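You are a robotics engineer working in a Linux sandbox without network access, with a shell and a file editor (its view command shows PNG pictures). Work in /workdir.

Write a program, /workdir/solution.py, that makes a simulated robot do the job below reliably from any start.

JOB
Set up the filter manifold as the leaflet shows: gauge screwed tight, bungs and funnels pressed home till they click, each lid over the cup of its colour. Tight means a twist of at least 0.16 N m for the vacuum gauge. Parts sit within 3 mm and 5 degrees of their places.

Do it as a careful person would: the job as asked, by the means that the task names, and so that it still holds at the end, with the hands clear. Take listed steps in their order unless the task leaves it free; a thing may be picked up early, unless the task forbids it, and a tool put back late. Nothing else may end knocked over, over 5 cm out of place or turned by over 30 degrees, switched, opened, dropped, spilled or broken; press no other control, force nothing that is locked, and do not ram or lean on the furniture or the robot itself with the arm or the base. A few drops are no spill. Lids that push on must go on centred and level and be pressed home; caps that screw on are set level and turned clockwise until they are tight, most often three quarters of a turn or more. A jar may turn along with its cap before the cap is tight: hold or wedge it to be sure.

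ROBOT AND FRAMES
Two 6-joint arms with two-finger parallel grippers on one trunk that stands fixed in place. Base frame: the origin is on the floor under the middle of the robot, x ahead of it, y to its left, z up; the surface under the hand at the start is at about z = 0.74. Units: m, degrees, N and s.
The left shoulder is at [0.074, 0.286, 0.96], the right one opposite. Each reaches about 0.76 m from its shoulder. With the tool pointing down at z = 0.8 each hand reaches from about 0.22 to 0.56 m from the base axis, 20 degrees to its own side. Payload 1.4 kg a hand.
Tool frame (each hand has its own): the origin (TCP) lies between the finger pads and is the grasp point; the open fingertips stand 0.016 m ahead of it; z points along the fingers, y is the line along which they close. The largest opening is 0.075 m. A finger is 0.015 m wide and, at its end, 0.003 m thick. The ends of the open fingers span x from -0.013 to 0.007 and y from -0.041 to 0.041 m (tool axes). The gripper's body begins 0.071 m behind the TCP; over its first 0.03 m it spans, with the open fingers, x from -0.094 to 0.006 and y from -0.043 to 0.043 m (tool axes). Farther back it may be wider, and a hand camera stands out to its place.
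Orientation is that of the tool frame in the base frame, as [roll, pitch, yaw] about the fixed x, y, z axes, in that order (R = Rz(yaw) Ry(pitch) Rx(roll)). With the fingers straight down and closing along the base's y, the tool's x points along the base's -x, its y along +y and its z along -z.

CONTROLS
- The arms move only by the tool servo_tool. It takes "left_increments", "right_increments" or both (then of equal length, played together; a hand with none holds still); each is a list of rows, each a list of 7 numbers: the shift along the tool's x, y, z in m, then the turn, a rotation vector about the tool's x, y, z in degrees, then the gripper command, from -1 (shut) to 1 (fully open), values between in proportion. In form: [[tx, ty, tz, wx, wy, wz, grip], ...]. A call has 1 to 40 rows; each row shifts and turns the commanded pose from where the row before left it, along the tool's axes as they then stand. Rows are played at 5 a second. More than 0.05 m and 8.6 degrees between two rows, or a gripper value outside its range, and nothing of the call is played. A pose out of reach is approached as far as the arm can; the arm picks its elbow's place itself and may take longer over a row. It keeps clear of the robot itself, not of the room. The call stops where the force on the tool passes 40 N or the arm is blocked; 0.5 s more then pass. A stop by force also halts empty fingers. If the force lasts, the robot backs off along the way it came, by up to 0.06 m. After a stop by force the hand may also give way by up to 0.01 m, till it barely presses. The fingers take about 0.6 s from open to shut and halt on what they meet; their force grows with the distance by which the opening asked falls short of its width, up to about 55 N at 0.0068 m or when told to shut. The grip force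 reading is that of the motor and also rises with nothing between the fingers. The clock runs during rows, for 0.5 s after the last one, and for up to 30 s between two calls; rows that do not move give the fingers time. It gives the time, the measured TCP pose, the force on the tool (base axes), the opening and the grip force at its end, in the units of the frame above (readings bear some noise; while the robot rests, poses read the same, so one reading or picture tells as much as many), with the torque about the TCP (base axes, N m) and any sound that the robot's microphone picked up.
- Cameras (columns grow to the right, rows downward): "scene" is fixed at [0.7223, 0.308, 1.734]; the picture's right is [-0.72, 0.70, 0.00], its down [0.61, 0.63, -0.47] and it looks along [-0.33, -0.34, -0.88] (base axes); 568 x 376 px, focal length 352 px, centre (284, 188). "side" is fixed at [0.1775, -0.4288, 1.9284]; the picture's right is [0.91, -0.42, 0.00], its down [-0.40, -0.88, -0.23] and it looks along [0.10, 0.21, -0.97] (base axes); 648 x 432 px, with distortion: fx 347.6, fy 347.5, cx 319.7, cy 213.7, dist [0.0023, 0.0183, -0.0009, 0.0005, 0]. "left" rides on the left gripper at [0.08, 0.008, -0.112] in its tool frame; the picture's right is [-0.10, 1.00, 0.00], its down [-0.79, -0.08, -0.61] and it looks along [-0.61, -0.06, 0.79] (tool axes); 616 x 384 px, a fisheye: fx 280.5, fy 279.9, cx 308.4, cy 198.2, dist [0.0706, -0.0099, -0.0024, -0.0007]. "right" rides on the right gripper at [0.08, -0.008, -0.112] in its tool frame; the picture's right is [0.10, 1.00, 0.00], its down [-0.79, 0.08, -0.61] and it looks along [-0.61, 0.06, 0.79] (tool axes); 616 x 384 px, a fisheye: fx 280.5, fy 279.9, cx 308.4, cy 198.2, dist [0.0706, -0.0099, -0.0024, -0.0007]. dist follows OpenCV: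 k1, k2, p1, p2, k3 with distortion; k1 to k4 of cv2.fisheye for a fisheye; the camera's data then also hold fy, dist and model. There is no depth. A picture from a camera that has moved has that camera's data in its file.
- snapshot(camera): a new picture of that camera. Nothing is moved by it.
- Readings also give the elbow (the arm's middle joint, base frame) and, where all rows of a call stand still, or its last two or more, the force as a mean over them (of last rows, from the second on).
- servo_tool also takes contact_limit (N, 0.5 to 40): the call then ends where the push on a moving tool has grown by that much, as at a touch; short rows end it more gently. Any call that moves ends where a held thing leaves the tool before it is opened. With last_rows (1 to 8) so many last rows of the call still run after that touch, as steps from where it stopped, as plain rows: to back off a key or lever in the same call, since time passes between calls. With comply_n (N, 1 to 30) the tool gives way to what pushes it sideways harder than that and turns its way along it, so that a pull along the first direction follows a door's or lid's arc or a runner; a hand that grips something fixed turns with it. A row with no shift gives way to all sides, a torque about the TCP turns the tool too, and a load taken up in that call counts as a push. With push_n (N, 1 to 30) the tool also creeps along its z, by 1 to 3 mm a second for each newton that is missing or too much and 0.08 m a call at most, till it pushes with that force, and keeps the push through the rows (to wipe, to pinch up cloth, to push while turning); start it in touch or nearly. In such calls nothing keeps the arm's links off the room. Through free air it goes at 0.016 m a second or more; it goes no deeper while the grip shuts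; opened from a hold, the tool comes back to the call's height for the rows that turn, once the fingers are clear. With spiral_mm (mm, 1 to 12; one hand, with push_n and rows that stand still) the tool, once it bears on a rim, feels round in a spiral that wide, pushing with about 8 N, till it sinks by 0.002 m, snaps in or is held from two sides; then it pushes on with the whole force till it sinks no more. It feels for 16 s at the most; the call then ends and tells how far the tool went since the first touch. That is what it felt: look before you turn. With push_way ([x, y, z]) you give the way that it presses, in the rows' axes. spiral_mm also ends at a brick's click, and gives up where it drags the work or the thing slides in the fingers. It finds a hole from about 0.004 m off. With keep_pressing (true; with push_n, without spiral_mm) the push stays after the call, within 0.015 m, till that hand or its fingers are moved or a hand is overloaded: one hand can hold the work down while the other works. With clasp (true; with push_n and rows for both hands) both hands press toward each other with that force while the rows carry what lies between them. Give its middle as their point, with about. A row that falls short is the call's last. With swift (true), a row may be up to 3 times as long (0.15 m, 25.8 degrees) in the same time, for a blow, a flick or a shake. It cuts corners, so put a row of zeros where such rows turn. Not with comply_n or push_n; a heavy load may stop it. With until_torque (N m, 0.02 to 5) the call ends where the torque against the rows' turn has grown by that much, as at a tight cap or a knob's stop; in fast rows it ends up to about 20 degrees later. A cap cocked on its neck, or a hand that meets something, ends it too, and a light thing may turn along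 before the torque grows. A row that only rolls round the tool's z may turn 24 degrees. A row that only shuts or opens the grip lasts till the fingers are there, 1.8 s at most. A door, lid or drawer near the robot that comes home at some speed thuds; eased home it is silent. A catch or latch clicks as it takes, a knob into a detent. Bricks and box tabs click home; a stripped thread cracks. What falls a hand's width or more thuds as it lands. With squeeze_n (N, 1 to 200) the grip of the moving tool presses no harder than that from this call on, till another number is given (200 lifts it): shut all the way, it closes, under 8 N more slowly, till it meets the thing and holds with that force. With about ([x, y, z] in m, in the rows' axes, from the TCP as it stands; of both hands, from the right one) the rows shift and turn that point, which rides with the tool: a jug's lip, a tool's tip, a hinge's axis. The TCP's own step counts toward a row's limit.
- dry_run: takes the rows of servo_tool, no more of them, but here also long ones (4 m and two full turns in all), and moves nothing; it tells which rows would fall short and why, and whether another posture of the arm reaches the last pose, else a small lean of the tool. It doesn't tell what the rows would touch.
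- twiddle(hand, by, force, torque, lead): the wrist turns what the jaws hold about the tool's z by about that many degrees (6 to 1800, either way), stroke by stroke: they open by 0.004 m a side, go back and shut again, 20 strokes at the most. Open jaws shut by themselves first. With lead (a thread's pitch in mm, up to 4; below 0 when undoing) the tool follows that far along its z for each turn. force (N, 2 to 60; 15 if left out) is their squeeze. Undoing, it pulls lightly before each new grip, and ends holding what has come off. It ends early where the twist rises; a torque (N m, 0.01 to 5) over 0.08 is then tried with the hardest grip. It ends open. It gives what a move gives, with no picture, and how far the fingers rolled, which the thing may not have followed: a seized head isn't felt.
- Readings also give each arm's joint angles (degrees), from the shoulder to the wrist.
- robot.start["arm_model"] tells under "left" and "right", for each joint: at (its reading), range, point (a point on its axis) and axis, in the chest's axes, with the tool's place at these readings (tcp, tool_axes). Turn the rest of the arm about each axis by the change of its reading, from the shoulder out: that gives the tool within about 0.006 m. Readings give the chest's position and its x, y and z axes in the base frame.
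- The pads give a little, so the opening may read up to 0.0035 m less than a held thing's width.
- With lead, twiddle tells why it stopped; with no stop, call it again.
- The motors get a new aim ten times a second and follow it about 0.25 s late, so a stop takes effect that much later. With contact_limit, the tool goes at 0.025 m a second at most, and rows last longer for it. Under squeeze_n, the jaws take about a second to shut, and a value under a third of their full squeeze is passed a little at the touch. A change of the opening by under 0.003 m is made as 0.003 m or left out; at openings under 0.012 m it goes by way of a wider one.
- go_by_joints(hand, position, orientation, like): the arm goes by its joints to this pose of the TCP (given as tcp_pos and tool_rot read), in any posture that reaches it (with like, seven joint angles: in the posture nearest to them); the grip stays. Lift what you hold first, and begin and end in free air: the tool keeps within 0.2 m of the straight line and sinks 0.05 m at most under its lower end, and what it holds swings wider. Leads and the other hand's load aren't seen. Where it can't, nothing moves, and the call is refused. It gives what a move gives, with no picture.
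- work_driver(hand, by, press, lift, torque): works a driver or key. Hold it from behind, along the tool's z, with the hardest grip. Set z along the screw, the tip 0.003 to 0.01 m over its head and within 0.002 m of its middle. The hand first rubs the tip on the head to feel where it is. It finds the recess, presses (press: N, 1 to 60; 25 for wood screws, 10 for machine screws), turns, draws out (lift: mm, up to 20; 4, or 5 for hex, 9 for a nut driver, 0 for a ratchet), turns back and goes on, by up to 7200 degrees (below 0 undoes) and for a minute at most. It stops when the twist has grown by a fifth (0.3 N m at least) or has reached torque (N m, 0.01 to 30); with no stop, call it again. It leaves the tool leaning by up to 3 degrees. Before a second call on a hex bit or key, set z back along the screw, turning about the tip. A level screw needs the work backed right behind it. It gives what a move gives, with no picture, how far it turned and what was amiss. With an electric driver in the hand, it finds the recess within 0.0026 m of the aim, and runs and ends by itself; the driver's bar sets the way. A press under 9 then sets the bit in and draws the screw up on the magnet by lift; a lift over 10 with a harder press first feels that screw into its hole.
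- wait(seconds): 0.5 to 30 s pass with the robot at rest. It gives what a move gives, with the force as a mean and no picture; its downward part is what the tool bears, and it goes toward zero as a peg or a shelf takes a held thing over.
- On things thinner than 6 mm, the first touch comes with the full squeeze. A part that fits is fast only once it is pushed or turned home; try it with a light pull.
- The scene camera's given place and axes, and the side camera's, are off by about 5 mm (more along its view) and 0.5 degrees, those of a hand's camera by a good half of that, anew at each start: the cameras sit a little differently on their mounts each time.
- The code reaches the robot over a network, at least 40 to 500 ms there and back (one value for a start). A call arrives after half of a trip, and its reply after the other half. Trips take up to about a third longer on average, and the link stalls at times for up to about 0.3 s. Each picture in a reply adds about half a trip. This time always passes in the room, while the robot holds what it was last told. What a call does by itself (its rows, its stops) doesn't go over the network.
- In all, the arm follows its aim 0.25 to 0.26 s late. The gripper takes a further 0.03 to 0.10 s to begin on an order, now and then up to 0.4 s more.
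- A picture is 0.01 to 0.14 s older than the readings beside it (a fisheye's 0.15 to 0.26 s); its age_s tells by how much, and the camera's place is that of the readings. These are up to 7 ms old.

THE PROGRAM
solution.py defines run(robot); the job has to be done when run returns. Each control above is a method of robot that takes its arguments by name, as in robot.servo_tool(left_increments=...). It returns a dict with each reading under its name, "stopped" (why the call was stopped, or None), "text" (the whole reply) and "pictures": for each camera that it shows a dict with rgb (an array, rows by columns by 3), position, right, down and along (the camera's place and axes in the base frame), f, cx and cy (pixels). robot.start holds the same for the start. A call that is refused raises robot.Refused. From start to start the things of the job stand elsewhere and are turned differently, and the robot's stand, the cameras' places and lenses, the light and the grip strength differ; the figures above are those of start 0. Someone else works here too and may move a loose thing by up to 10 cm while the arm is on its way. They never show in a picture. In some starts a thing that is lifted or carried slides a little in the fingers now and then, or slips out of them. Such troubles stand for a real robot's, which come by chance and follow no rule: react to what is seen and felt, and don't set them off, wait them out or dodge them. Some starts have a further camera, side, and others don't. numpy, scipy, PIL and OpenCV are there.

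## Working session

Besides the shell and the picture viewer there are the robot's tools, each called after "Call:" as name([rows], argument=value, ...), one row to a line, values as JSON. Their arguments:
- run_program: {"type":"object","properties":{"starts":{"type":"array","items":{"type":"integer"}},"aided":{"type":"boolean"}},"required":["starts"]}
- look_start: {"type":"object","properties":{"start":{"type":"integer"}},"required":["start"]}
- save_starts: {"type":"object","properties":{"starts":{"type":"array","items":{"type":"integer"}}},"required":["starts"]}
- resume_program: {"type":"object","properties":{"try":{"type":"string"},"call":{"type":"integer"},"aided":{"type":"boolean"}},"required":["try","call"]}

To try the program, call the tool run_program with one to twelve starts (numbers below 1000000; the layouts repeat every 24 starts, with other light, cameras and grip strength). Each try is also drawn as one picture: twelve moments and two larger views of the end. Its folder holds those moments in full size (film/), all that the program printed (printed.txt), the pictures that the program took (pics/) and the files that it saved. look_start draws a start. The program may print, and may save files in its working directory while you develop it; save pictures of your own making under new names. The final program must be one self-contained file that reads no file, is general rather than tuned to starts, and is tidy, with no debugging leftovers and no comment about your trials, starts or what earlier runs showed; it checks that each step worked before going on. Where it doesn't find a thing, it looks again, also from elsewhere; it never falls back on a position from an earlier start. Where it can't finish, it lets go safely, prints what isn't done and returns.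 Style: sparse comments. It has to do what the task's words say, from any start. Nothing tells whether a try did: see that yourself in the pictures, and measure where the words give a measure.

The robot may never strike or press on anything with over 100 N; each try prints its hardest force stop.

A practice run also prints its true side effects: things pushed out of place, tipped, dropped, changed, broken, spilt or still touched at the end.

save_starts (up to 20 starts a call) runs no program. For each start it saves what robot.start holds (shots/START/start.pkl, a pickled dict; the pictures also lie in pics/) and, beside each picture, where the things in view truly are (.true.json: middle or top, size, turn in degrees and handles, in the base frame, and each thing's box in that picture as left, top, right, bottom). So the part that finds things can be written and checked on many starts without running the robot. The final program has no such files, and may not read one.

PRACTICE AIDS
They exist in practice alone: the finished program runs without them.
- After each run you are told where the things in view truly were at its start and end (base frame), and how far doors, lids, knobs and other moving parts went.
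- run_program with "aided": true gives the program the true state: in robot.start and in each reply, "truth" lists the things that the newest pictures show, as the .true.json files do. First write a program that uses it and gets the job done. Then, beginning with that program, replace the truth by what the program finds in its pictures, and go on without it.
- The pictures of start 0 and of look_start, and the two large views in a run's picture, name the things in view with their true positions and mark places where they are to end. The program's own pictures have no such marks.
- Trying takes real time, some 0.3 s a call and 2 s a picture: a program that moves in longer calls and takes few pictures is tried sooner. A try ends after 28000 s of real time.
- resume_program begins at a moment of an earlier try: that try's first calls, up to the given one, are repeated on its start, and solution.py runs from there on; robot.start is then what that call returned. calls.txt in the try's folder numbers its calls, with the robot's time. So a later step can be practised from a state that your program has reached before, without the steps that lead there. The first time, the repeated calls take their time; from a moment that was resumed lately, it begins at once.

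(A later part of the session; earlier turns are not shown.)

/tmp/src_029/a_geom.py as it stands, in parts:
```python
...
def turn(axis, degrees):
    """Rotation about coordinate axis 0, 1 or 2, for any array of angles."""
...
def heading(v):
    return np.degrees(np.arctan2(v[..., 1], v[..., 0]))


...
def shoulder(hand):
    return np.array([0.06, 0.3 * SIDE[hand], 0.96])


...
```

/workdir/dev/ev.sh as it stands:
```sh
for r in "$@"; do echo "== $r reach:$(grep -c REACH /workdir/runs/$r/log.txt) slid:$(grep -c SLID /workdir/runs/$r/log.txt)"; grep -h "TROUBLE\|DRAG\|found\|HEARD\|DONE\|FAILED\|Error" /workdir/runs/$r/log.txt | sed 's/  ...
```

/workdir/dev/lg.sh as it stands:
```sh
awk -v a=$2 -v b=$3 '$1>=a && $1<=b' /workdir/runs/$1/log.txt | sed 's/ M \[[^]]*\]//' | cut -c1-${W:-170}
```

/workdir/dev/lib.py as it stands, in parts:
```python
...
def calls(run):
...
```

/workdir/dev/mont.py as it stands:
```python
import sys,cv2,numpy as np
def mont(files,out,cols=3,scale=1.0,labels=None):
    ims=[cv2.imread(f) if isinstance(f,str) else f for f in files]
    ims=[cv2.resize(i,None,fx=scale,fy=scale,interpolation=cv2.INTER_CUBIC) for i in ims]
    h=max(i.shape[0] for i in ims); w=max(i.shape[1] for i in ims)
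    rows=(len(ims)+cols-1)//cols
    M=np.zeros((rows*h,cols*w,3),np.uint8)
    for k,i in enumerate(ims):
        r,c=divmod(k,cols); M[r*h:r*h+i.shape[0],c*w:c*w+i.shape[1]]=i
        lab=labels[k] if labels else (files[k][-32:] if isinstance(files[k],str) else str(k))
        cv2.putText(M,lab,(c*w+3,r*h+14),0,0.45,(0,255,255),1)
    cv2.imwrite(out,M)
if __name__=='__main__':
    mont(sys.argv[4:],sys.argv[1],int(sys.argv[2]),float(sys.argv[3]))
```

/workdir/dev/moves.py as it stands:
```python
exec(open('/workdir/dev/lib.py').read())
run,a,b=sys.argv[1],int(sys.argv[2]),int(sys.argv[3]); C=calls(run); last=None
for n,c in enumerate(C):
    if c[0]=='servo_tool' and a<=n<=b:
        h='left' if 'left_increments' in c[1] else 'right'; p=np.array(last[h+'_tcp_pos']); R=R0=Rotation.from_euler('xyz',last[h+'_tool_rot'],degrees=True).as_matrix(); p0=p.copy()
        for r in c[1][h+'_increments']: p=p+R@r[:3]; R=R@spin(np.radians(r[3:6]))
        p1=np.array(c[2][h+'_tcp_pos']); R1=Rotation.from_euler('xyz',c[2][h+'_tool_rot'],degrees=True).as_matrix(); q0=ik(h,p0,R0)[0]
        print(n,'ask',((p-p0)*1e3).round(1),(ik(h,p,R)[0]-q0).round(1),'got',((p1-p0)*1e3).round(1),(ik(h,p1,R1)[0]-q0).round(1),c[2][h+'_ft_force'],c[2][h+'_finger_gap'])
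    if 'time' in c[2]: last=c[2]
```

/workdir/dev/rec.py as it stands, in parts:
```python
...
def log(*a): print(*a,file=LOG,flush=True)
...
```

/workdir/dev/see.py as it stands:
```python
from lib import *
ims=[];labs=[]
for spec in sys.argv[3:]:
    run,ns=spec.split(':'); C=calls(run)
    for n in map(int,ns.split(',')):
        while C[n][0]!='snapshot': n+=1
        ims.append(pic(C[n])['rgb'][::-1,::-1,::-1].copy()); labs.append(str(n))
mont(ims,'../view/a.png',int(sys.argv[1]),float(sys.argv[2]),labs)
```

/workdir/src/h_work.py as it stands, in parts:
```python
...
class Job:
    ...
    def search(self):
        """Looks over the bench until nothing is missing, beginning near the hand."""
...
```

View /workdir/runs/031_start103/film.png

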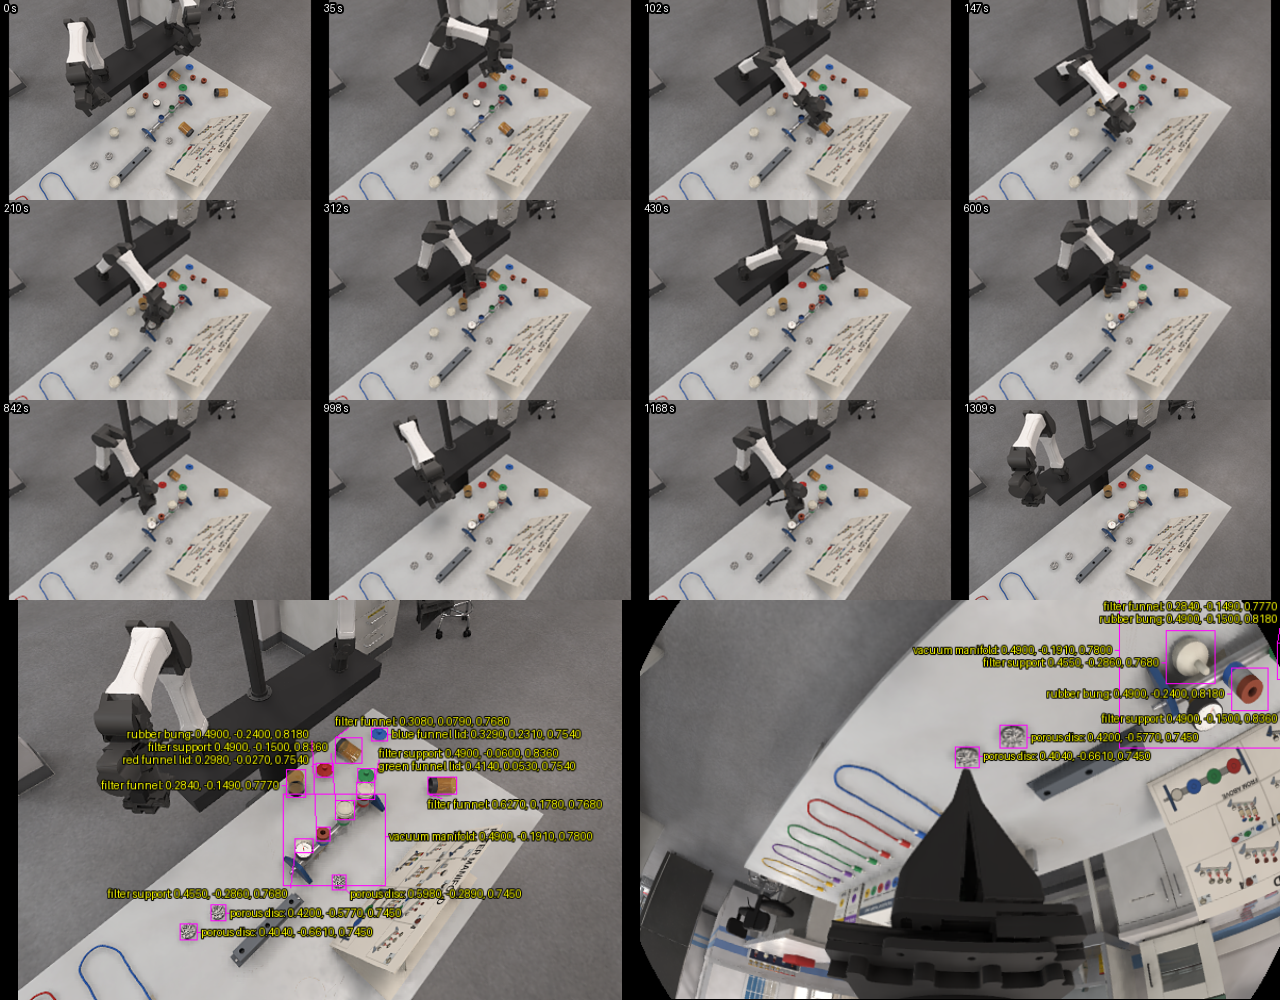

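```bash
cd /workdir/dev && export OMP_NUM_THREADS=1 && python see.py 3 0.8 031_start104:442,444,455,457,459,468; python - <<'E'
from lib import *
C=calls('031_start104')
for n in range(445,467):
    c=C[n]; k=c[1]
    if c[0]!='snapshot':
        h=[x for x in k if 'incr' in x][0][:-11]; print(n,h,len(k[h+'_increments']),round(k[h+'_increments'][0][6],2),{a:b for a,b in k.items() if 'incr' not in a and a!='push_way'},c[2]['time'],c[2][h+'_tcp_pos'],c[2][h+'_ft_force'],c[2][h+'_finger_gap'],c[2][h+'_grasp_force'],c[2].get('heard'))
E
```

```text
445 left 2 -1.0 {} 784.3 [0.4332, -0.1021, 0.9264] [1.6, -5.8, -0.3] 0.0554 34.5 None
446 left 2 -1.0 {} 785.5 [0.4328, -0.1023, 0.9267] [1.3, -3.1, -1.4] 0.0554 34.8 None
447 left 2 -1.0 {} 786.7 [0.4326, -0.1028, 0.9315] [-2.4, 8.1, -2.1] 0.0554 34.3 None
448 left 2 -1.0 {} 787.8 [0.4321, -0.1014, 0.9296] [1.4, -1.0, -0.2] 0.0554 34.8 None
449 left 4 -1.0 {'push_n': 3.5} 789.4 [0.4325, -0.1023, 0.9217] [0.7, -0.6, 0.5] 0.0554 35.0 None
450 left 4 -1.0 {'push_n': 3.5} 791.0 [0.4337, -0.1025, 0.9191] [-0.1, -0.9, 4.7] 0.0554 34.5 None
451 left 4 -1.0 {'push_n': 3.5} 792.6 [0.4337, -0.1025, 0.9191] [0.3, -1.6, 4.4] 0.0554 34.7 None
452 left 2 0.85 {} 793.9 [0.4329, -0.1023, 0.9155] [-2.1, 4.9, -0.4] 0.0694 0.1 None
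453 left 6 0.85 {} 795.9 [0.4346, -0.1027, 0.9838] [0.7, -1.6, -0.1] 0.0694 0.1 None
454 left 19 0.85 {} 800.6 [0.4272, -0.1001, 0.9857] [0.5, -1.5, 0.6] 0.0694 0.0 None
456 left 5 0.85 {} 803.2 [0.4275, -0.0995, 0.9464] [0.4, -0.5, 1.0] 0.0694 0.1 None
458 left 4 0.85 {} 805.6 [0.4281, -0.1007, 0.9179] [2.5, -3.3, 1.6] 0.0694 0.1 None
460 left 2 -1.0 {'squeeze_n': 20} 808.5 [0.4291, -0.1015, 0.9191] [-4.3, 3.4, -0.1] 0.0551 16.8 thud
461 left 2 -1.0 {'squeeze_n': 40} 810.2 [0.4286, -0.1008, 0.9184] [0.5, 0.2, 0.2] 0.0551 33.6 None
462 left 6 -1.0 {'push_n': 12} 812.2 [0.4305, -0.1036, 0.8917] [0.3, -1.4, 0.8] 0.0551 33.7 None
463 left 6 -1.0 {'push_n': 19} 814.2 [0.4316, -0.1052, 0.881] [-2.9, 2.7, 17.9] 0.0551 33.6 None
464 left 6 -1.0 {'push_n': 25} 816.2 [0.431, -0.1056, 0.8784] [-4.9, 6.6, 25.9] 0.0549 33.3 snap
465 left 2 0.84 {} 817.6 [0.4331, -0.1065, 0.8718] [-3.6, 4.0, 14.1] 0.0689 0.0 None
466 left 6 0.84 {} 819.5 [0.4312, -0.1029, 0.9287] [-3.7, 4.4, -1.1] 0.0689 0.0 None
```

View /workdir/dev/view/a.png

```text
The path /workdir/dev/view/a.png does not exist. Please provide a valid path.
```

```bash
cd /workdir/dev && cat see.py; ls -la ../view/a.png
```

```text
from lib import *
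ims=[];labs=[]
for spec in sys.argv[3:]:
    run,ns=spec.split(':'); C=calls(run)
    for n in map(int,ns.split(',')):
        while C[n][0]!='snapshot': n+=1
        ims.append(pic(C[n])['rgb'][::-1,::-1,::-1].copy()); labs.append(str(n))
mont(ims,'../view/a.png',int(sys.argv[1]),float(sys.argv[2]),labs)
-rw-r--r-- 1 agent agent 1483358 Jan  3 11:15 ../view/a.png
```

View /workdir/view/a.png

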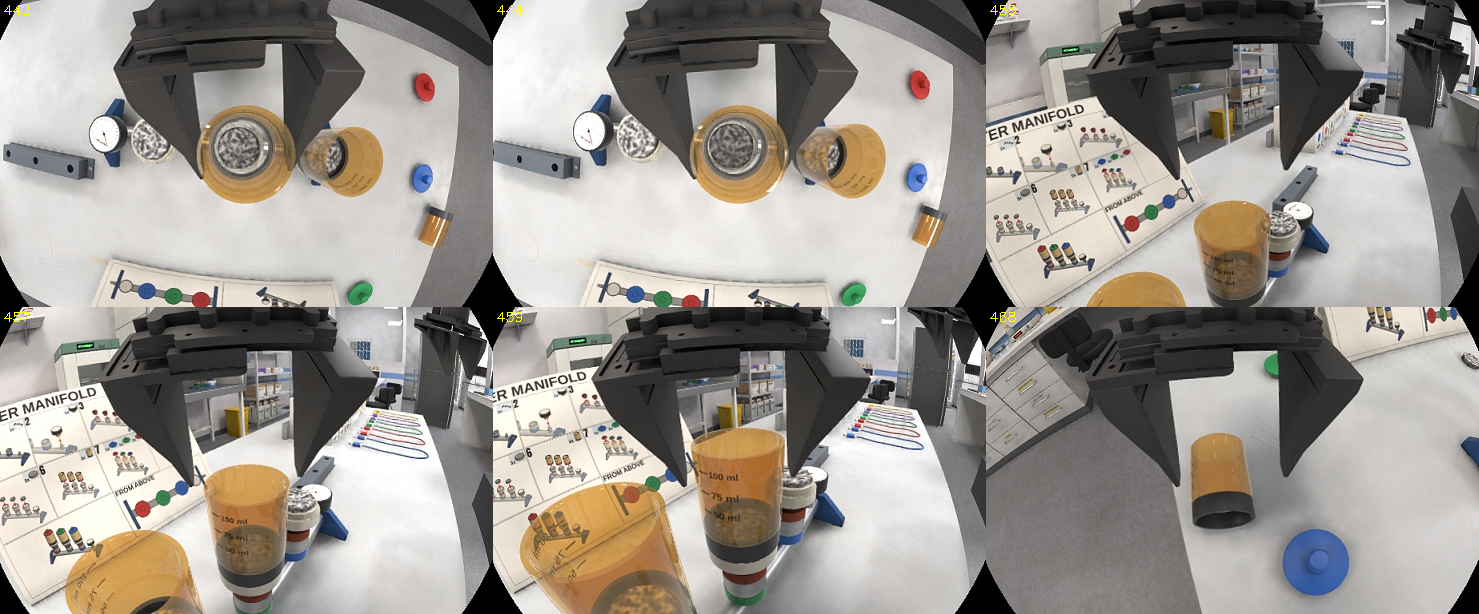

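```bash
cd /workdir/dev && cat > slips.py <<'E'
import glob,re,sys,collections
use=collections.Counter(); lost=collections.defaultdict(list)
for f in sorted(sum((glob.glob('/workdir/runs/%s*/log.txt'%r) for r in sys.argv[1:]),[])):
    cur=None
    for l in open(f):
        if 'CARRY' in l:
            m=re.search(r"(\w+) at .*? tilt (\d+) pitch (\d+).*grip (\(.*?\))",l); cur=m and (m[1],m[4]); use[cur]+=1; t0=None
        if ' shut' in l: t0=float(l.split()[1])
        if 'TROUBLE' in l and ('left the tool' in l or 'slipped' in l): lost[cur].append((f.split('/')[-2],l.split()[0],t0 and float(l.split()[1])-t0))
for k in sorted(use,key=str): print(k,use[k],lost[k])
E
python slips.py 02 03; W=170 sh lg.sh 031_start97 128 330 | grep -v "refit\|press 3.5"
```

```text
('bung', '(38, 18.5, 11, 0, 0)') 209 []
('disc', '(40, 1.5, 12, 0, 0)') 192 []
('funnel', '(55.5, 30, 0, 0, 0.1)') 34 []
('funnel', '(55.5, 4, 8, 0, 1)') 37 [('029_start81', '393', 5.0), ('029_start89', '461', 3.0), ('031_start104', '476', 4.0)]
('funnel', '(55.5, 45, 0, 0, 0)') 122 [('021_start8', '467', 1.0), ('026_start19', '474', 3.0), ('026_start2', '387', 17.0)]
('funnel', '(55.5, 58, 8, 0, 0.4)') 12 []
('gauge', '(48, 16, 4, 0, 0)') 69 []
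('lid', '(17.5, 13, 8, 0, 0)') 169 []
('lid', '(58, 2, 10, 0, 1)') 1 []
('support', '(25, 33, 26, 90, 3)') 4 []
('support', '(54, 35, 7, 0, 0)') 210 []
('support', '(54, 37, 12, 24, 1.8)') 1 []
('support', '(54, 37, 12, 40, 2.333333333333333)') 2 []
('support', '(54, 37, 19, 24, 2.3833333333333333)') 2 []
('support', '(54, 37, 19, 40, 2.9166666666666665)') 2 []
('support', '(54, 38, 7, -15, 1)') 3 []
('support', '(54, 38, 7, 15, 1)') 1 []
('support', '(54, 39, 10, 0, 0.6)') 1 []
129 302   shut p 442.1 167.0 774.7 F [0.1, -0.6, 0.6] gap 34.6 
133 307   sight 0.6 0.9 0.6 q 0.86 
135 310   sight 0.5 0.8 1.2 q 0.86 
142 319   settle 7 left -1.0 1.4 -3.2
143 321   press 7 p 494.1 -65.4 850.9 F [4.1, -4.6, 2.1] gap 34.6  above 11.1
144 323   press 7 p 497.3 -67.4 844.4 F [4.3, -3.9, 6.6] gap 34.2  above 4.7
145 324   press 7 p 497.1 -67.4 844.0 F [4.4, -3.0, 8.5] gap 34.4  above 4.3
147 328   press 10 p 496.7 -67.7 842.7 F [-2.3, 1.4, 10.4] gap 30.1  
148 330   press 18 p 496.4 -67.4 840.9 F [-1.6, 1.1, 18.5] gap 30.1  
149 332   press 23 p 496.9 -67.1 839.9 F [-3.4, 3.6, 23.4] gap 30.1  
149 332   withdraw p 496.9 -67.1 839.9 F [-3.4, 3.6, 23.4] gap 30.1 
153 337   inspect ('bung', 0) False 2.8 -0.5 7.4 tilt 24.9 q 0.93 true 
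155 340   inspect ('bung', 0) False 0.0 0.0 0.0 tilt 0.1 q 0.00 true 
155 340 TROUBLE a bung is not at its place p 493.8 -67.1 890.7 F [2.9, -3.0, 1.3] gap 23.0 
155 340   withdraw p 493.8 -67.1 890.7 F [2.9, -3.0, 1.3] gap 23.0 
157 345 SEARCH {('bung', None): 1}
161 350  found  bung at 551.5 -123.3 757.4 tilt 71 {}
161 350 CARRY left  bung at 346.7 64.2 754.0 tilt 0 pitch 24 roll 5 cost 0.1 -> ('bung', 0) pitch 24 roll 5 cost 0.1 grip (38, 18.5, 11, 0, 0) cpu 56
170 366   shut p 342.1 66.4 774.0 F [-0.7, 1.3, 1.5] gap 34.6 
174 371   SLID -2.0 -0.3 3.0 turn 0.7
174 371   sight 1.3 2.0 0.9 q 0.81 
176 373   SLID -1.1 -0.0 -5.4 turn 10.6
176 373   sight -1.3 0.5 -0.2 q 0.78 
184 385   settle 8 left -3.6 1.3 10.6
185 386   press 7 p 485.1 -59.8 861.9 F [2.4, -0.9, 5.9] gap 34.2  above 28.7
187 387   SLID 13.6 0.5 0.4 turn 1.5
187 387   sight -1.0 -1.4 -0.4 q 0.82 
195 399   press 7 p 497.9 -70.8 855.0 F [1.3, -0.8, 3.6] gap 34.2  above 14.2
196 401   press 7 p 499.2 -72.0 852.6 F [-2.5, 1.8, 6.6] gap 34.2  above 11.8
197 402   press 7 p 500.7 -73.1 851.4 F [-2.1, 2.5, 7.0] gap 34.2  above 10.6
199 404   SLID 1.1 -0.3 4.9 turn 6.5
199 404   sight 0.7 -0.2 1.7 q 0.83 
203 410   press 7 p 489.7 -63.6 859.0 F [-1.2, 1.2, 0.7] gap 34.2  above 11.8
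204 412   press 7 p 492.0 -65.8 852.1 F [-1.5, 1.6, 4.0] gap 34.2  above 4.9
205 413   press 7 p 494.4 -67.3 849.3 F [-4.9, 4.0, 7.3] gap 34.2  above 2.2
206 415   press 7 p 494.6 -67.5 849.0 F [-3.1, 2.3, 7.2] gap 34.2  above 2.0
208 418   press 10 p 495.4 -68.8 847.3 F [-7.3, 5.4, 12.0] gap 30.2  
209 420   press 18 p 497.5 -69.6 845.3 F [-7.3, 5.9, 17.1] gap 30.2  
210 422   press 23 p 503.1 -73.4 841.6 F [-9.2, 7.0, 21.8] gap 30.4  
210 422   withdraw p 503.1 -73.4 841.6 F [-9.2, 7.0, 21.8] gap 30.4 
214 428   inspect ('bung', 0) False 0.0 0.0 0.0 tilt 0.1 q 0.00 true 
214 428 TROUBLE a bung is not at its place p 491.6 -63.4 923.3 F [2.5, -1.9, 1.6] gap 23.4 
214 428   withdraw p 491.6 -63.4 923.3 F [2.5, -1.9, 1.6] gap 23.4 
216 433 SEARCH {('bung', None): 1}
220 437  found {}
222 440   inspect ('bung', 0) False 10.2 -2.8 8.1 tilt 9.0 q 0.48 true 
224 444   inspect ('bung', 0) False 18.7 -3.5 7.7 tilt 15.2 q 0.47 true 
224 444 TROUBLE a bung sits askew p 491.7 -71.2 884.2 F [-4.3, 3.9, 0.0] gap 22.1 
224 444   withdraw p 491.7 -71.2 884.2 F [-4.3, 3.9, 0.0] gap 22.1 
226 449 CARRY right  bung at 506.9 -82.5 826.2 tilt 15 pitch 15 roll 42 cost 0.1 -> ('bung', 0) pitch 0 roll -75 cost 0.1 grip (38, 18.5, 11, 0, 0) cpu 63
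229 459 TROUBLE something nearby has moved p 509.2 -77.0 920.1 F [-2.7, -2.5, 0.4] gap 53.4 
229 459   withdraw p 509.2 -77.0 920.1 F [-2.7, -2.5, 0.4] gap 53.4 
231 463 SEARCH {('bung', None): 1}
282 644  found {('bung', None): 1}
282 644 CARRY right  bung at 492.7 -66.8 826.2 tilt 15 pitch 3 roll 49 cost 0.0 -> ('bung', 0) pitch 12 roll -83 cost 0.1 grip (38, 18.5, 11, 0, 0) cpu 154
294 672   shut p 483.1 -60.0 850.5 F [-2.9, -2.5, 0.8] gap 34.2 
298 680   sight 1.5 0.8 1.9 q 0.75 
300 682   sight 0.9 -1.7 2.3 q 0.81 
307 691   press 7 p 494.2 -66.0 854.3 F [4.8, 4.8, 3.4] gap 34.2  above 9.8
308 693   press 7 p 495.1 -67.5 850.4 F [4.8, 4.5, 5.2] gap 34.2  above 6.0
309 695   press 7 p 495.1 -67.8 849.6 F [3.9, 4.2, 7.4] gap 34.2  above 5.2
311 698   press 10 p 495.5 -67.6 848.0 F [1.4, 4.1, 12.7] gap 30.4  
312 700   press 18 p 495.6 -68.7 846.2 F [-1.3, 3.8, 18.1] gap 30.2 snap 
312 700   withdraw p 495.6 -68.7 846.2 F [-1.3, 3.8, 18.1] gap 30.2 snap
314 704   HEARD thud
314 704 SEARCH {('bung', None): 1}
318 711  found  bung at 678.4 -199.8 754.0 tilt 0 {}
318 711 CARRY right  bung at 678.4 -199.8 754.0 tilt 0 pitch 36 roll -25 cost 0.3 -> ('bung', 1) pitch 36 roll 6 cost 0.3 grip (38, 18.5, 11, 0, 0) cpu 156
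323 719 TROUBLE a bung is not where it was p 670.4 -204.9 794.1 F [-3.1, 0.4, -1.9] gap 51.8 
323 719   withdraw p 670.4 -204.9 794.1 F [-3.1, 0.4, -1.9] gap 51.8 
325 723 SEARCH {('bung', None): 1}
329 728  found  bung at 682.1 -200.0 757.4 tilt 71 {}
329 728 CARRY right  bung at 682.1 -200.0 757.4 tilt 71 pitch 35 roll -28 cost 0.4 -> ('bung', 2) pitch 36 roll -68 cost 0.4 grip (38, 18.5, 11, 0, 0) cpu 158
```

```bash
cd /workdir/dev && export OMP_NUM_THREADS=1 && for x in "029_start81 378 394" "029_start89 448 462" "026_start19 460 475" "026_start2 362 388" "021_start8 455 468"; do W=200 sh lg.sh $x | grep "CARRY\|shut\|TROUBLE\|SLID\|press" | sed 's/stopped in row//; s/; the commanded pose is now the measured one//'; done; cat tt.py; python tt.py 029_start81 funnel 386 394; python tt.py 029_start89 funnel 456 462;  python tt.py 026_start19 funnel 469 475
```

```text
382 634 CARRY left  funnel at 533.9 67.8 767.7 tilt 90 pitch 13 roll 43 cost 0.7 -> ('funnel', 2) pitch 84 roll 25 cost 2.2 grip (55.5, 4, 8, 0, 1) cpu 53
390 652   shut p 509.1 58.4 775.8 F [0.0, -0.2, -0.8] gap 54.3 
393 657 TROUBLE  9 (left hand): the held thing left the tool p 494.7 -18.2 903.0 F [-0.5, -0.4, -1.3] gap 24.9 
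448 679 CARRY left  funnel at 574.7 175.4 767.7 tilt 90 pitch 24 roll -91 cost 0.7 -> ('funnel', 2) pitch 66 roll -6 cost 1.4 grip (55.5, 4, 8, 0, 1) cpu 65
459 693   shut p 584.1 198.1 776.6 F [-4.8, 1.7, 0.9] gap 54.9 
461 696 TROUBLE  5 (left hand): the held thing left the tool p 582.7 198.4 832.3 F [-4.3, 2.1, -0.4] gap 17.9 
460 801   shut p 418.1 -216.9 921.3 F [1.6, -0.4, 0.4] gap 54.2 
462 804   press 12 p 417.1 -217.1 918.1 F [4.7, -1.0, 16.1] gap 53.9 snap 
464 809 CARRY right  funnel at 360.9 101.5 767.7 tilt 90 pitch 42 roll -106 cost 0.6 -> ('funnel', 2) pitch 48 roll 75 cost 0.6 grip (55.5, 45, 0, 0, 0) cpu 57
472 822   shut p 378.0 87.2 769.2 F [1.4, 0.8, -0.1] gap 55.5 
474 825 TROUBLE  6 (right hand): the held thing left the tool p 377.3 86.7 838.4 F [7.1, 3.7, -1.2] gap 27.6 
475 827   press 2.5 p 376.4 86.1 832.1 F [-5.0, -1.9, -0.8] gap 0.0  above -25.3
365 566 CARRY left  funnel at 260.1 162.6 767.7 tilt 90 pitch 24 roll 14 cost 0.1 ->  funnel at 256.0 -28.0 767.7 tilt 90 pitch 24 roll -24 cost 0.1 grip (55.5, 45, 0, 0, 0) cpu 64
375 586   shut p 239.5 166.0 769.4 F [2.3, -0.7, 0.0] gap 55.5 
385 600 TROUBLE  3 (left hand): the arm was blocked p 251.2 13.4 790.9 F [-1.3, 2.6, 5.3] gap 52.2 
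387 603 TROUBLE  4 (left hand): the held thing left the tool p 251.3 5.0 819.4 F [-1.0, 2.3, 0.4] gap 34.4 
388 604   press 2.5 p 251.7 4.7 810.6 F [-2.0, 4.1, 0.3] gap 11.8  above -50.9
455 666 CARRY right  funnel at 270.1 -200.8 767.7 tilt 90 pitch 24 roll -23 cost 0.1 -> ('funnel', 1) pitch 66 roll 3 cost 0.9 grip (55.5, 45, 0, 0, 0) cpu 51
465 682   shut p 278.3 -183.7 768.7 F [0.1, -0.6, 1.6] gap 55.4 
467 683 TROUBLE  4 (right hand): the held thing left the tool p 278.7 -183.6 820.8 F [-0.4, 0.9, -3.4] gap 45.7 
from lib import *
run,kind,a,b=sys.argv[1],sys.argv[2],int(sys.argv[3]),int(sys.argv[4]); C=calls(run); prev=None
for n in range(a,min(b+1,len(C))):
    r=C[n][2]; T=[(t['centre'],t['tilt']) for t in r.get('truth') or [] if kind_of(t)==kind]
    new=[t for t in T if t not in (prev or [])]
    if new: print(n,*new,end=' | ')
    prev=T
386 ([0.531, 0.068, 0.768], 90) ([0.276, -0.087, 0.768], 90) ([0.551, 0.273, 0.768], 90) | 390 ([0.532, 0.068, 0.771], 90) | 391 ([0.531, 0.069, 0.768], 90) | 392 ([0.525, 0.08, 0.837], 90) | 393 ([0.393, 0.097, 0.767], 90) | 456 ([0.47, 0.012, 0.894], 0) ([0.571, 0.173, 0.768], 90) ([0.521, 0.296, 0.768], 90) | 459 ([0.572, 0.173, 0.771], 90) | 461 ([0.567, 0.172, 0.768], 90) | 469 ([0.359, 0.1, 0.768], 90) ([0.417, -0.219, 0.894], 0) ([0.343, -0.167, 0.894], 0) | 472 ([0.358, 0.1, 0.768], 90) | 474 ([0.36, 0.054, 0.768], 90) | 
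```

```bash
cd /workdir/dev && export OMP_NUM_THREADS=1 && python - <<'E'
from lib import *
fs=[f for n in (133,135,153,174,176,187,199,214) for f in glob.glob('/workdir/runs/031_start97/fit_%03d*'%n)]
mont([cv2.imread(f) for f in fs],'../view/a.png',4,.55,[f[-16:-4] for f in fs])
E
python moves.py 031_start97 135 146; python moves.py 031_start97 176 186
```

```text
136 ask [ 0.7 -0.3 -3.5] [ 0.  -1.1  3.1 -2.5  0.1  0. ] got [ 0.9  0.2 -6.2] [ 0.  -0.8  3.1 -2.6  0.4  0.1] [4.9, -3.9, 0.1] 0.0346
137 ask [-0.  -0.3  1.1] [-0.  -0.3  0.4 -0.3 -0.3 -0.1] got [ 1.8 -1.4  3. ] [-0.  -0.1 -0.5 -0.1 -0.1 -0. ] [-1.8, 1.6, -0.5] 0.0346
138 ask [-1.2  0.6 -0.8] [-0.   0.2 -0.2  0.4 -0.2 -0.1] got [-1.2  0.1 -1.6] [-0.   0.   0.2  0.  -0.3 -0. ] [-3.7, 1.7, -1.3] 0.0346
139 ask [-0.4  0.5  0.2] [ 0.  -0.1  0.   0.1  0.1 -0. ] got [ 0.1 -0.2  1.7] [ 0.  -0.1 -0.3  0.2  0.   0. ] [-2.2, 2.2, -1.0] 0.0346
140 ask [-0.5  0.7 -0.9] [ 0.   0.   0.1  0.1  0.1 -0. ] got [ 0.1 -0.1  0.9] [ 0.1  0.4 -1.   0.7  0.3 -0. ] [-3.5, 3.0, -0.8] 0.0346
141 ask [-0.5  0.7 -1.5] [-0.1 -0.3  0.9 -0.5 -0.1 -0. ] got [ 0.1  0.8 -2.1] [-0.1  0.3 -0.2  0.2 -0.2 -0. ] [-6.4, 4.4, -1.3] 0.0346
142 ask [-0.6  0.2 -0.1] [ 0.1 -0.7  1.5 -0.9  0.1 -0. ] got [-2.   1.7 -3.3] [ 0.  -0.6  1.8 -0.8  0.1  0. ] [2.8, -3.3, -1.0] 0.0346
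143 ask [0. 0. 0.] [0. 0. 0. 0. 0. 0.] got [ 2.7 -3.6 -5.9] [ 0.1 -0.7  2.9 -3.5 -0.2 -0. ] [4.1, -4.6, 2.1] 0.0346
144 ask [0. 0. 0.] [0. 0. 0. 0. 0. 0.] got [ 3.2 -2.2 -6.6] [-0.  -0.3  2.3 -3.1  0.   0. ] [4.3, -3.9, 6.6] 0.0342
145 ask [0. 0. 0.] [0. 0. 0. 0. 0. 0.] got [-0.2  0.  -0.4] [ 0.  -0.2  0.6 -0.4  0.   0. ] [4.4, -3.0, 8.5] 0.0344
146 ask [0. 0. 0.] [0. 0. 0. 0. 0. 0.] got [-0.3 -0.5 -0.1] [ 0.1 -0.1  0.3 -0.3 -0.  -0. ] [3.1, -2.1, 7.8] 0.0301
177 ask [ -7.4   5.6 -21.1] [  0.4 -14.4  34.2 -28.2   1.   -0.1] got [  4.1  -3.6 -11. ] [  0.3 -14.8  34.1 -31.7   0.9   0.2] [2.4, -2.7, 9.3] 0.0342
178 ask [0.  0.1 3. ] [-0.  -0.2 -0.4  0.6 -0.  -0. ] got [0.2 0.8 0.5] [-0.1  0.  -0.3  0.4 -0.1 -0.1] [-1.5, 1.5, 3.0] 0.0342
179 ask [-11.1   8.3   1.2] [ 0.2 -0.2 -1.4  5.4  0.1 -0.2] got [-14.1  11.2  -1.7] [ 0.   0.3 -2.3  7.2 -0.3 -0.2] [1.2, 0.1, 4.0] 0.0342
180 ask [ 1.7 -1.8  2.3] [ 0.1 -1.   1.7 -2.3  0.4  0. ] got [-0.8 -0.2  0.1] [ 0.3 -0.9  2.  -1.9  0.6  0. ] [4.6, -4.3, 4.6] 0.0342
181 ask [ 2.4 -1.7  2.2] [-0.1 -0.  -0.2 -0.4 -0.2  0. ] got [-0.6 -0.2  0.1] [ 0.1  0.2 -0.5  0.6  0.1  0.1] [3.4, -2.8, 5.6] 0.0342
182 ask [ 2.9 -1.6  2.2] [-0.2 -0.2  0.3 -1.1 -0.3 -0. ] got [0.4 1.4 0.4] [-0.2 -0.1  0.1  0.1 -0.3 -0. ] [-3.1, 1.8, 0.7] 0.0342
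183 ask [ 2.6 -2.7  1.9] [ 0.  -0.2  0.2 -1.2 -0.  -0. ] got [ 0.3 -0.2  0. ] [-0.1 -0.1  0.3 -0.4 -0.2 -0.1] [-2.2, 1.5, 1.1] 0.0342
184 ask [ 2.3 -2.5  1.9] [ 0.1 -0.  -0.1 -0.8  0.2  0. ] got [-0.7 -1.8  0.3] [ 0.2  0.1 -0.1 -0.   0.1  0. ] [1.2, -0.4, 1.9] 0.0342
185 ask [0. 0. 0.] [0. 0. 0. 0. 0. 0.] got [ 1.6 -0.9 -1.9] [-0.   0.1  0.4 -1.   0.1  0. ] [2.4, -0.9, 5.9] 0.0342
186 ask [ 2.  -0.5 -0.8] [-0.1  0.3 -0.2 -0.4 -0.  -0. ] got [ 1.3  0.  -0.6] [-0.1  0.   0.2 -0.6 -0.1 -0. ] [-4.2, 5.1, 4.6] 0.0342
```

View /workdir/view/a.png

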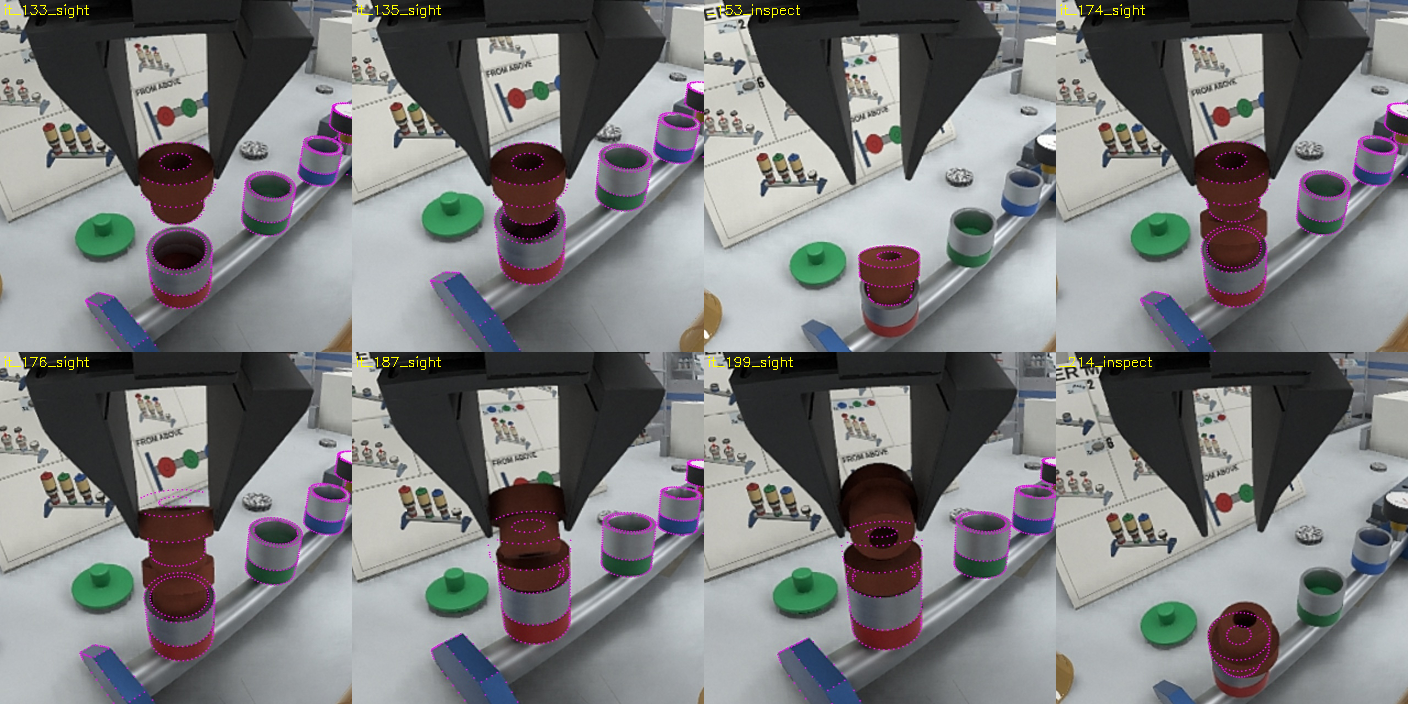

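```bash
cd /workdir/dev && export OMP_NUM_THREADS=1 && cat > drift.py <<'E'
from lib import *
rows=[]
for d in sorted(sum((glob.glob('/workdir/runs/%s*'%r) for r in sys.argv[1:]),[])):
    run=os.path.basename(d); C=calls(run); last=C[0]; k0=0
    for n,c in enumerate(C[1:],1):
        if c[0]=='snapshot': continue
        k=c[1]; h=[x for x in k if 'incr' in x][0][:-11]
        if k.get('push_n') in (3.5,7):
            k0=k0+1 if last[1].get('push_n') else 0
            p0,p1=np.array(last[2][h+'_tcp_pos']),np.array(c[2][h+'_tcp_pos']); F=turn(2,heading(p0-shoulder(h)))
            if k0==0: P=p0
            rows.append((run,n,h,k0,*(1e3*(p1-p0)@F),c[2][h+'_ft_force'][2],*(1e3*(p1-P)@F),k['push_n'],(np.array(last[2][h+'_ft_force'])@F)[0]))
        last=c
A=np.array([r[3:] for r in rows],float)
for f in (3.5,7):
  for k in (0,1,2,3):
    s=A[(A[:,0]==k)&(A[:,3]<-3)&(A[:,4]<3)&(A[:,8]==f)]
    if len(s): print(f,k,len(s),'step',s[:,1:4].mean(0).round(1),s[:,1:4].std(0).round(1),'total',s[:,5:7].mean(0).round(1),s[:,5:7].std(0).round(1),np.percentile(s[:,5],[1,5,95,99]).round(1),'corr F',np.corrcoef(s[:,1],s[:,9])[0,1].round(2))
import collections; G=collections.defaultdict(list)
for r in rows:
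    if r[6]<-3 and r[7]<3: G[r[0][9:],r[2][0]].append(r[4])
print(*['%s%s %.1f±%.1f'%(*k,np.mean(v),np.std(v)) for k,v in G.items() if len(v)>3],sep=' | ')
E
python drift.py 028 029 031
```

```text
3.5 0 375 step [ 0.1 -0.  -6.6] [0.8 0.4 2.1] total [ 0.1 -0. ] [0.8 0.4] [-1.8 -1.1  1.6  2.7] corr F 0.1
3.5 1 178 step [ 0.2  0.1 -6.3] [0.7 0.4 1.8] total [0.1 0.1] [0.9 0.5] [-1.6 -1.1  1.5  3.2] corr F 0.1
3.5 2 90 step [ 0.   0.1 -6.7] [0.3 0.4 1.9] total [-0.1  0.2] [0.8 0.6] [-1.7 -1.2  1.3  2. ] corr F -0.0
3.5 3 67 step [ 0.  -0.  -5.8] [0.3 0.3 1. ] total [-0.3  0.2] [0.6 0.5] [-1.6 -1.3  0.6  0.8] corr F -0.01
7 0 100 step [  0.6  -0.1 -10.6] [0.9 0.4 1.6] total [ 0.6 -0.1] [0.9 0.4] [-1.2 -0.5  2.2  3.5] corr F 0.2
7 1 14 step [ 1.1 -0.2 -9.4] [1.7 0.6 2.8] total [ 2.  -0.3] [2.3 0.9] [-1.1 -0.7  5.6  6.5] corr F 0.0
7 2 1 step [-0.   0.2 -5.2] [0. 0. 0.] total [1.6 0.6] [0. 0.] [1.6 1.6 1.6 1.6] corr F nan
56r 0.2±0.5 | 56l -0.3±1.1 | 58r -0.1±0.5 | 58l 0.5±0.6 | 59r 0.1±0.6 | 60r 0.3±0.8 | 60l 0.3±0.5 | 62r 0.0±0.7 | 63r 0.1±0.7 | 66r 0.3±0.8 | 68r 0.1±0.6 | 70r 0.1±0.5 | 71r -0.0±0.5 | 71l 0.9±0.4 | 73r 0.0±0.7 | 74r 0.1±0.6 | 74l 0.1±0.6 | 76r 0.1±0.6 | 77r 0.1±0.5 | 77l 0.4±1.4 | 78r -0.1±0.7 | 78l 0.9±1.2 | 79r 0.2±1.1 | 81r 0.2±0.8 | 88r 0.1±0.8 | 89r 0.0±0.6 | 89l -0.1±1.3 | 91r 0.3±0.8 | 93r 0.3±0.9 | 100r 0.2±0.9 | 101r 0.2±0.7 | 101l -0.0±0.5 | 102r -0.1±0.5 | 103r 0.2±0.4 | 104r 0.1±0.7 | 104l 0.5±0.3 | 105r -0.0±0.5 | 106r -0.1±0.7 | 107r 0.1±0.4 | 96r 0.1±0.6 | 97r 0.1±0.6 | 97l 1.5±1.7 | 98r 0.1±0.7 | 98l 0.3±0.7 | 99r 0.1±0.5 | 99l 0.5±0.7
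numpy/lib/_function_base_impl.py:3057: RuntimeWarning: Degrees of freedom <= 0 for slice
  c = cov(x, y, rowvar, dtype=dtype)
numpy/lib/_function_base_impl.py:2914: RuntimeWarning: divide by zero encountered in divide
  c *= np.true_divide(1, fact)
numpy/lib/_function_base_impl.py:2914: RuntimeWarning: invalid value encountered in multiply
  c *= np.true_divide(1, fact)
```

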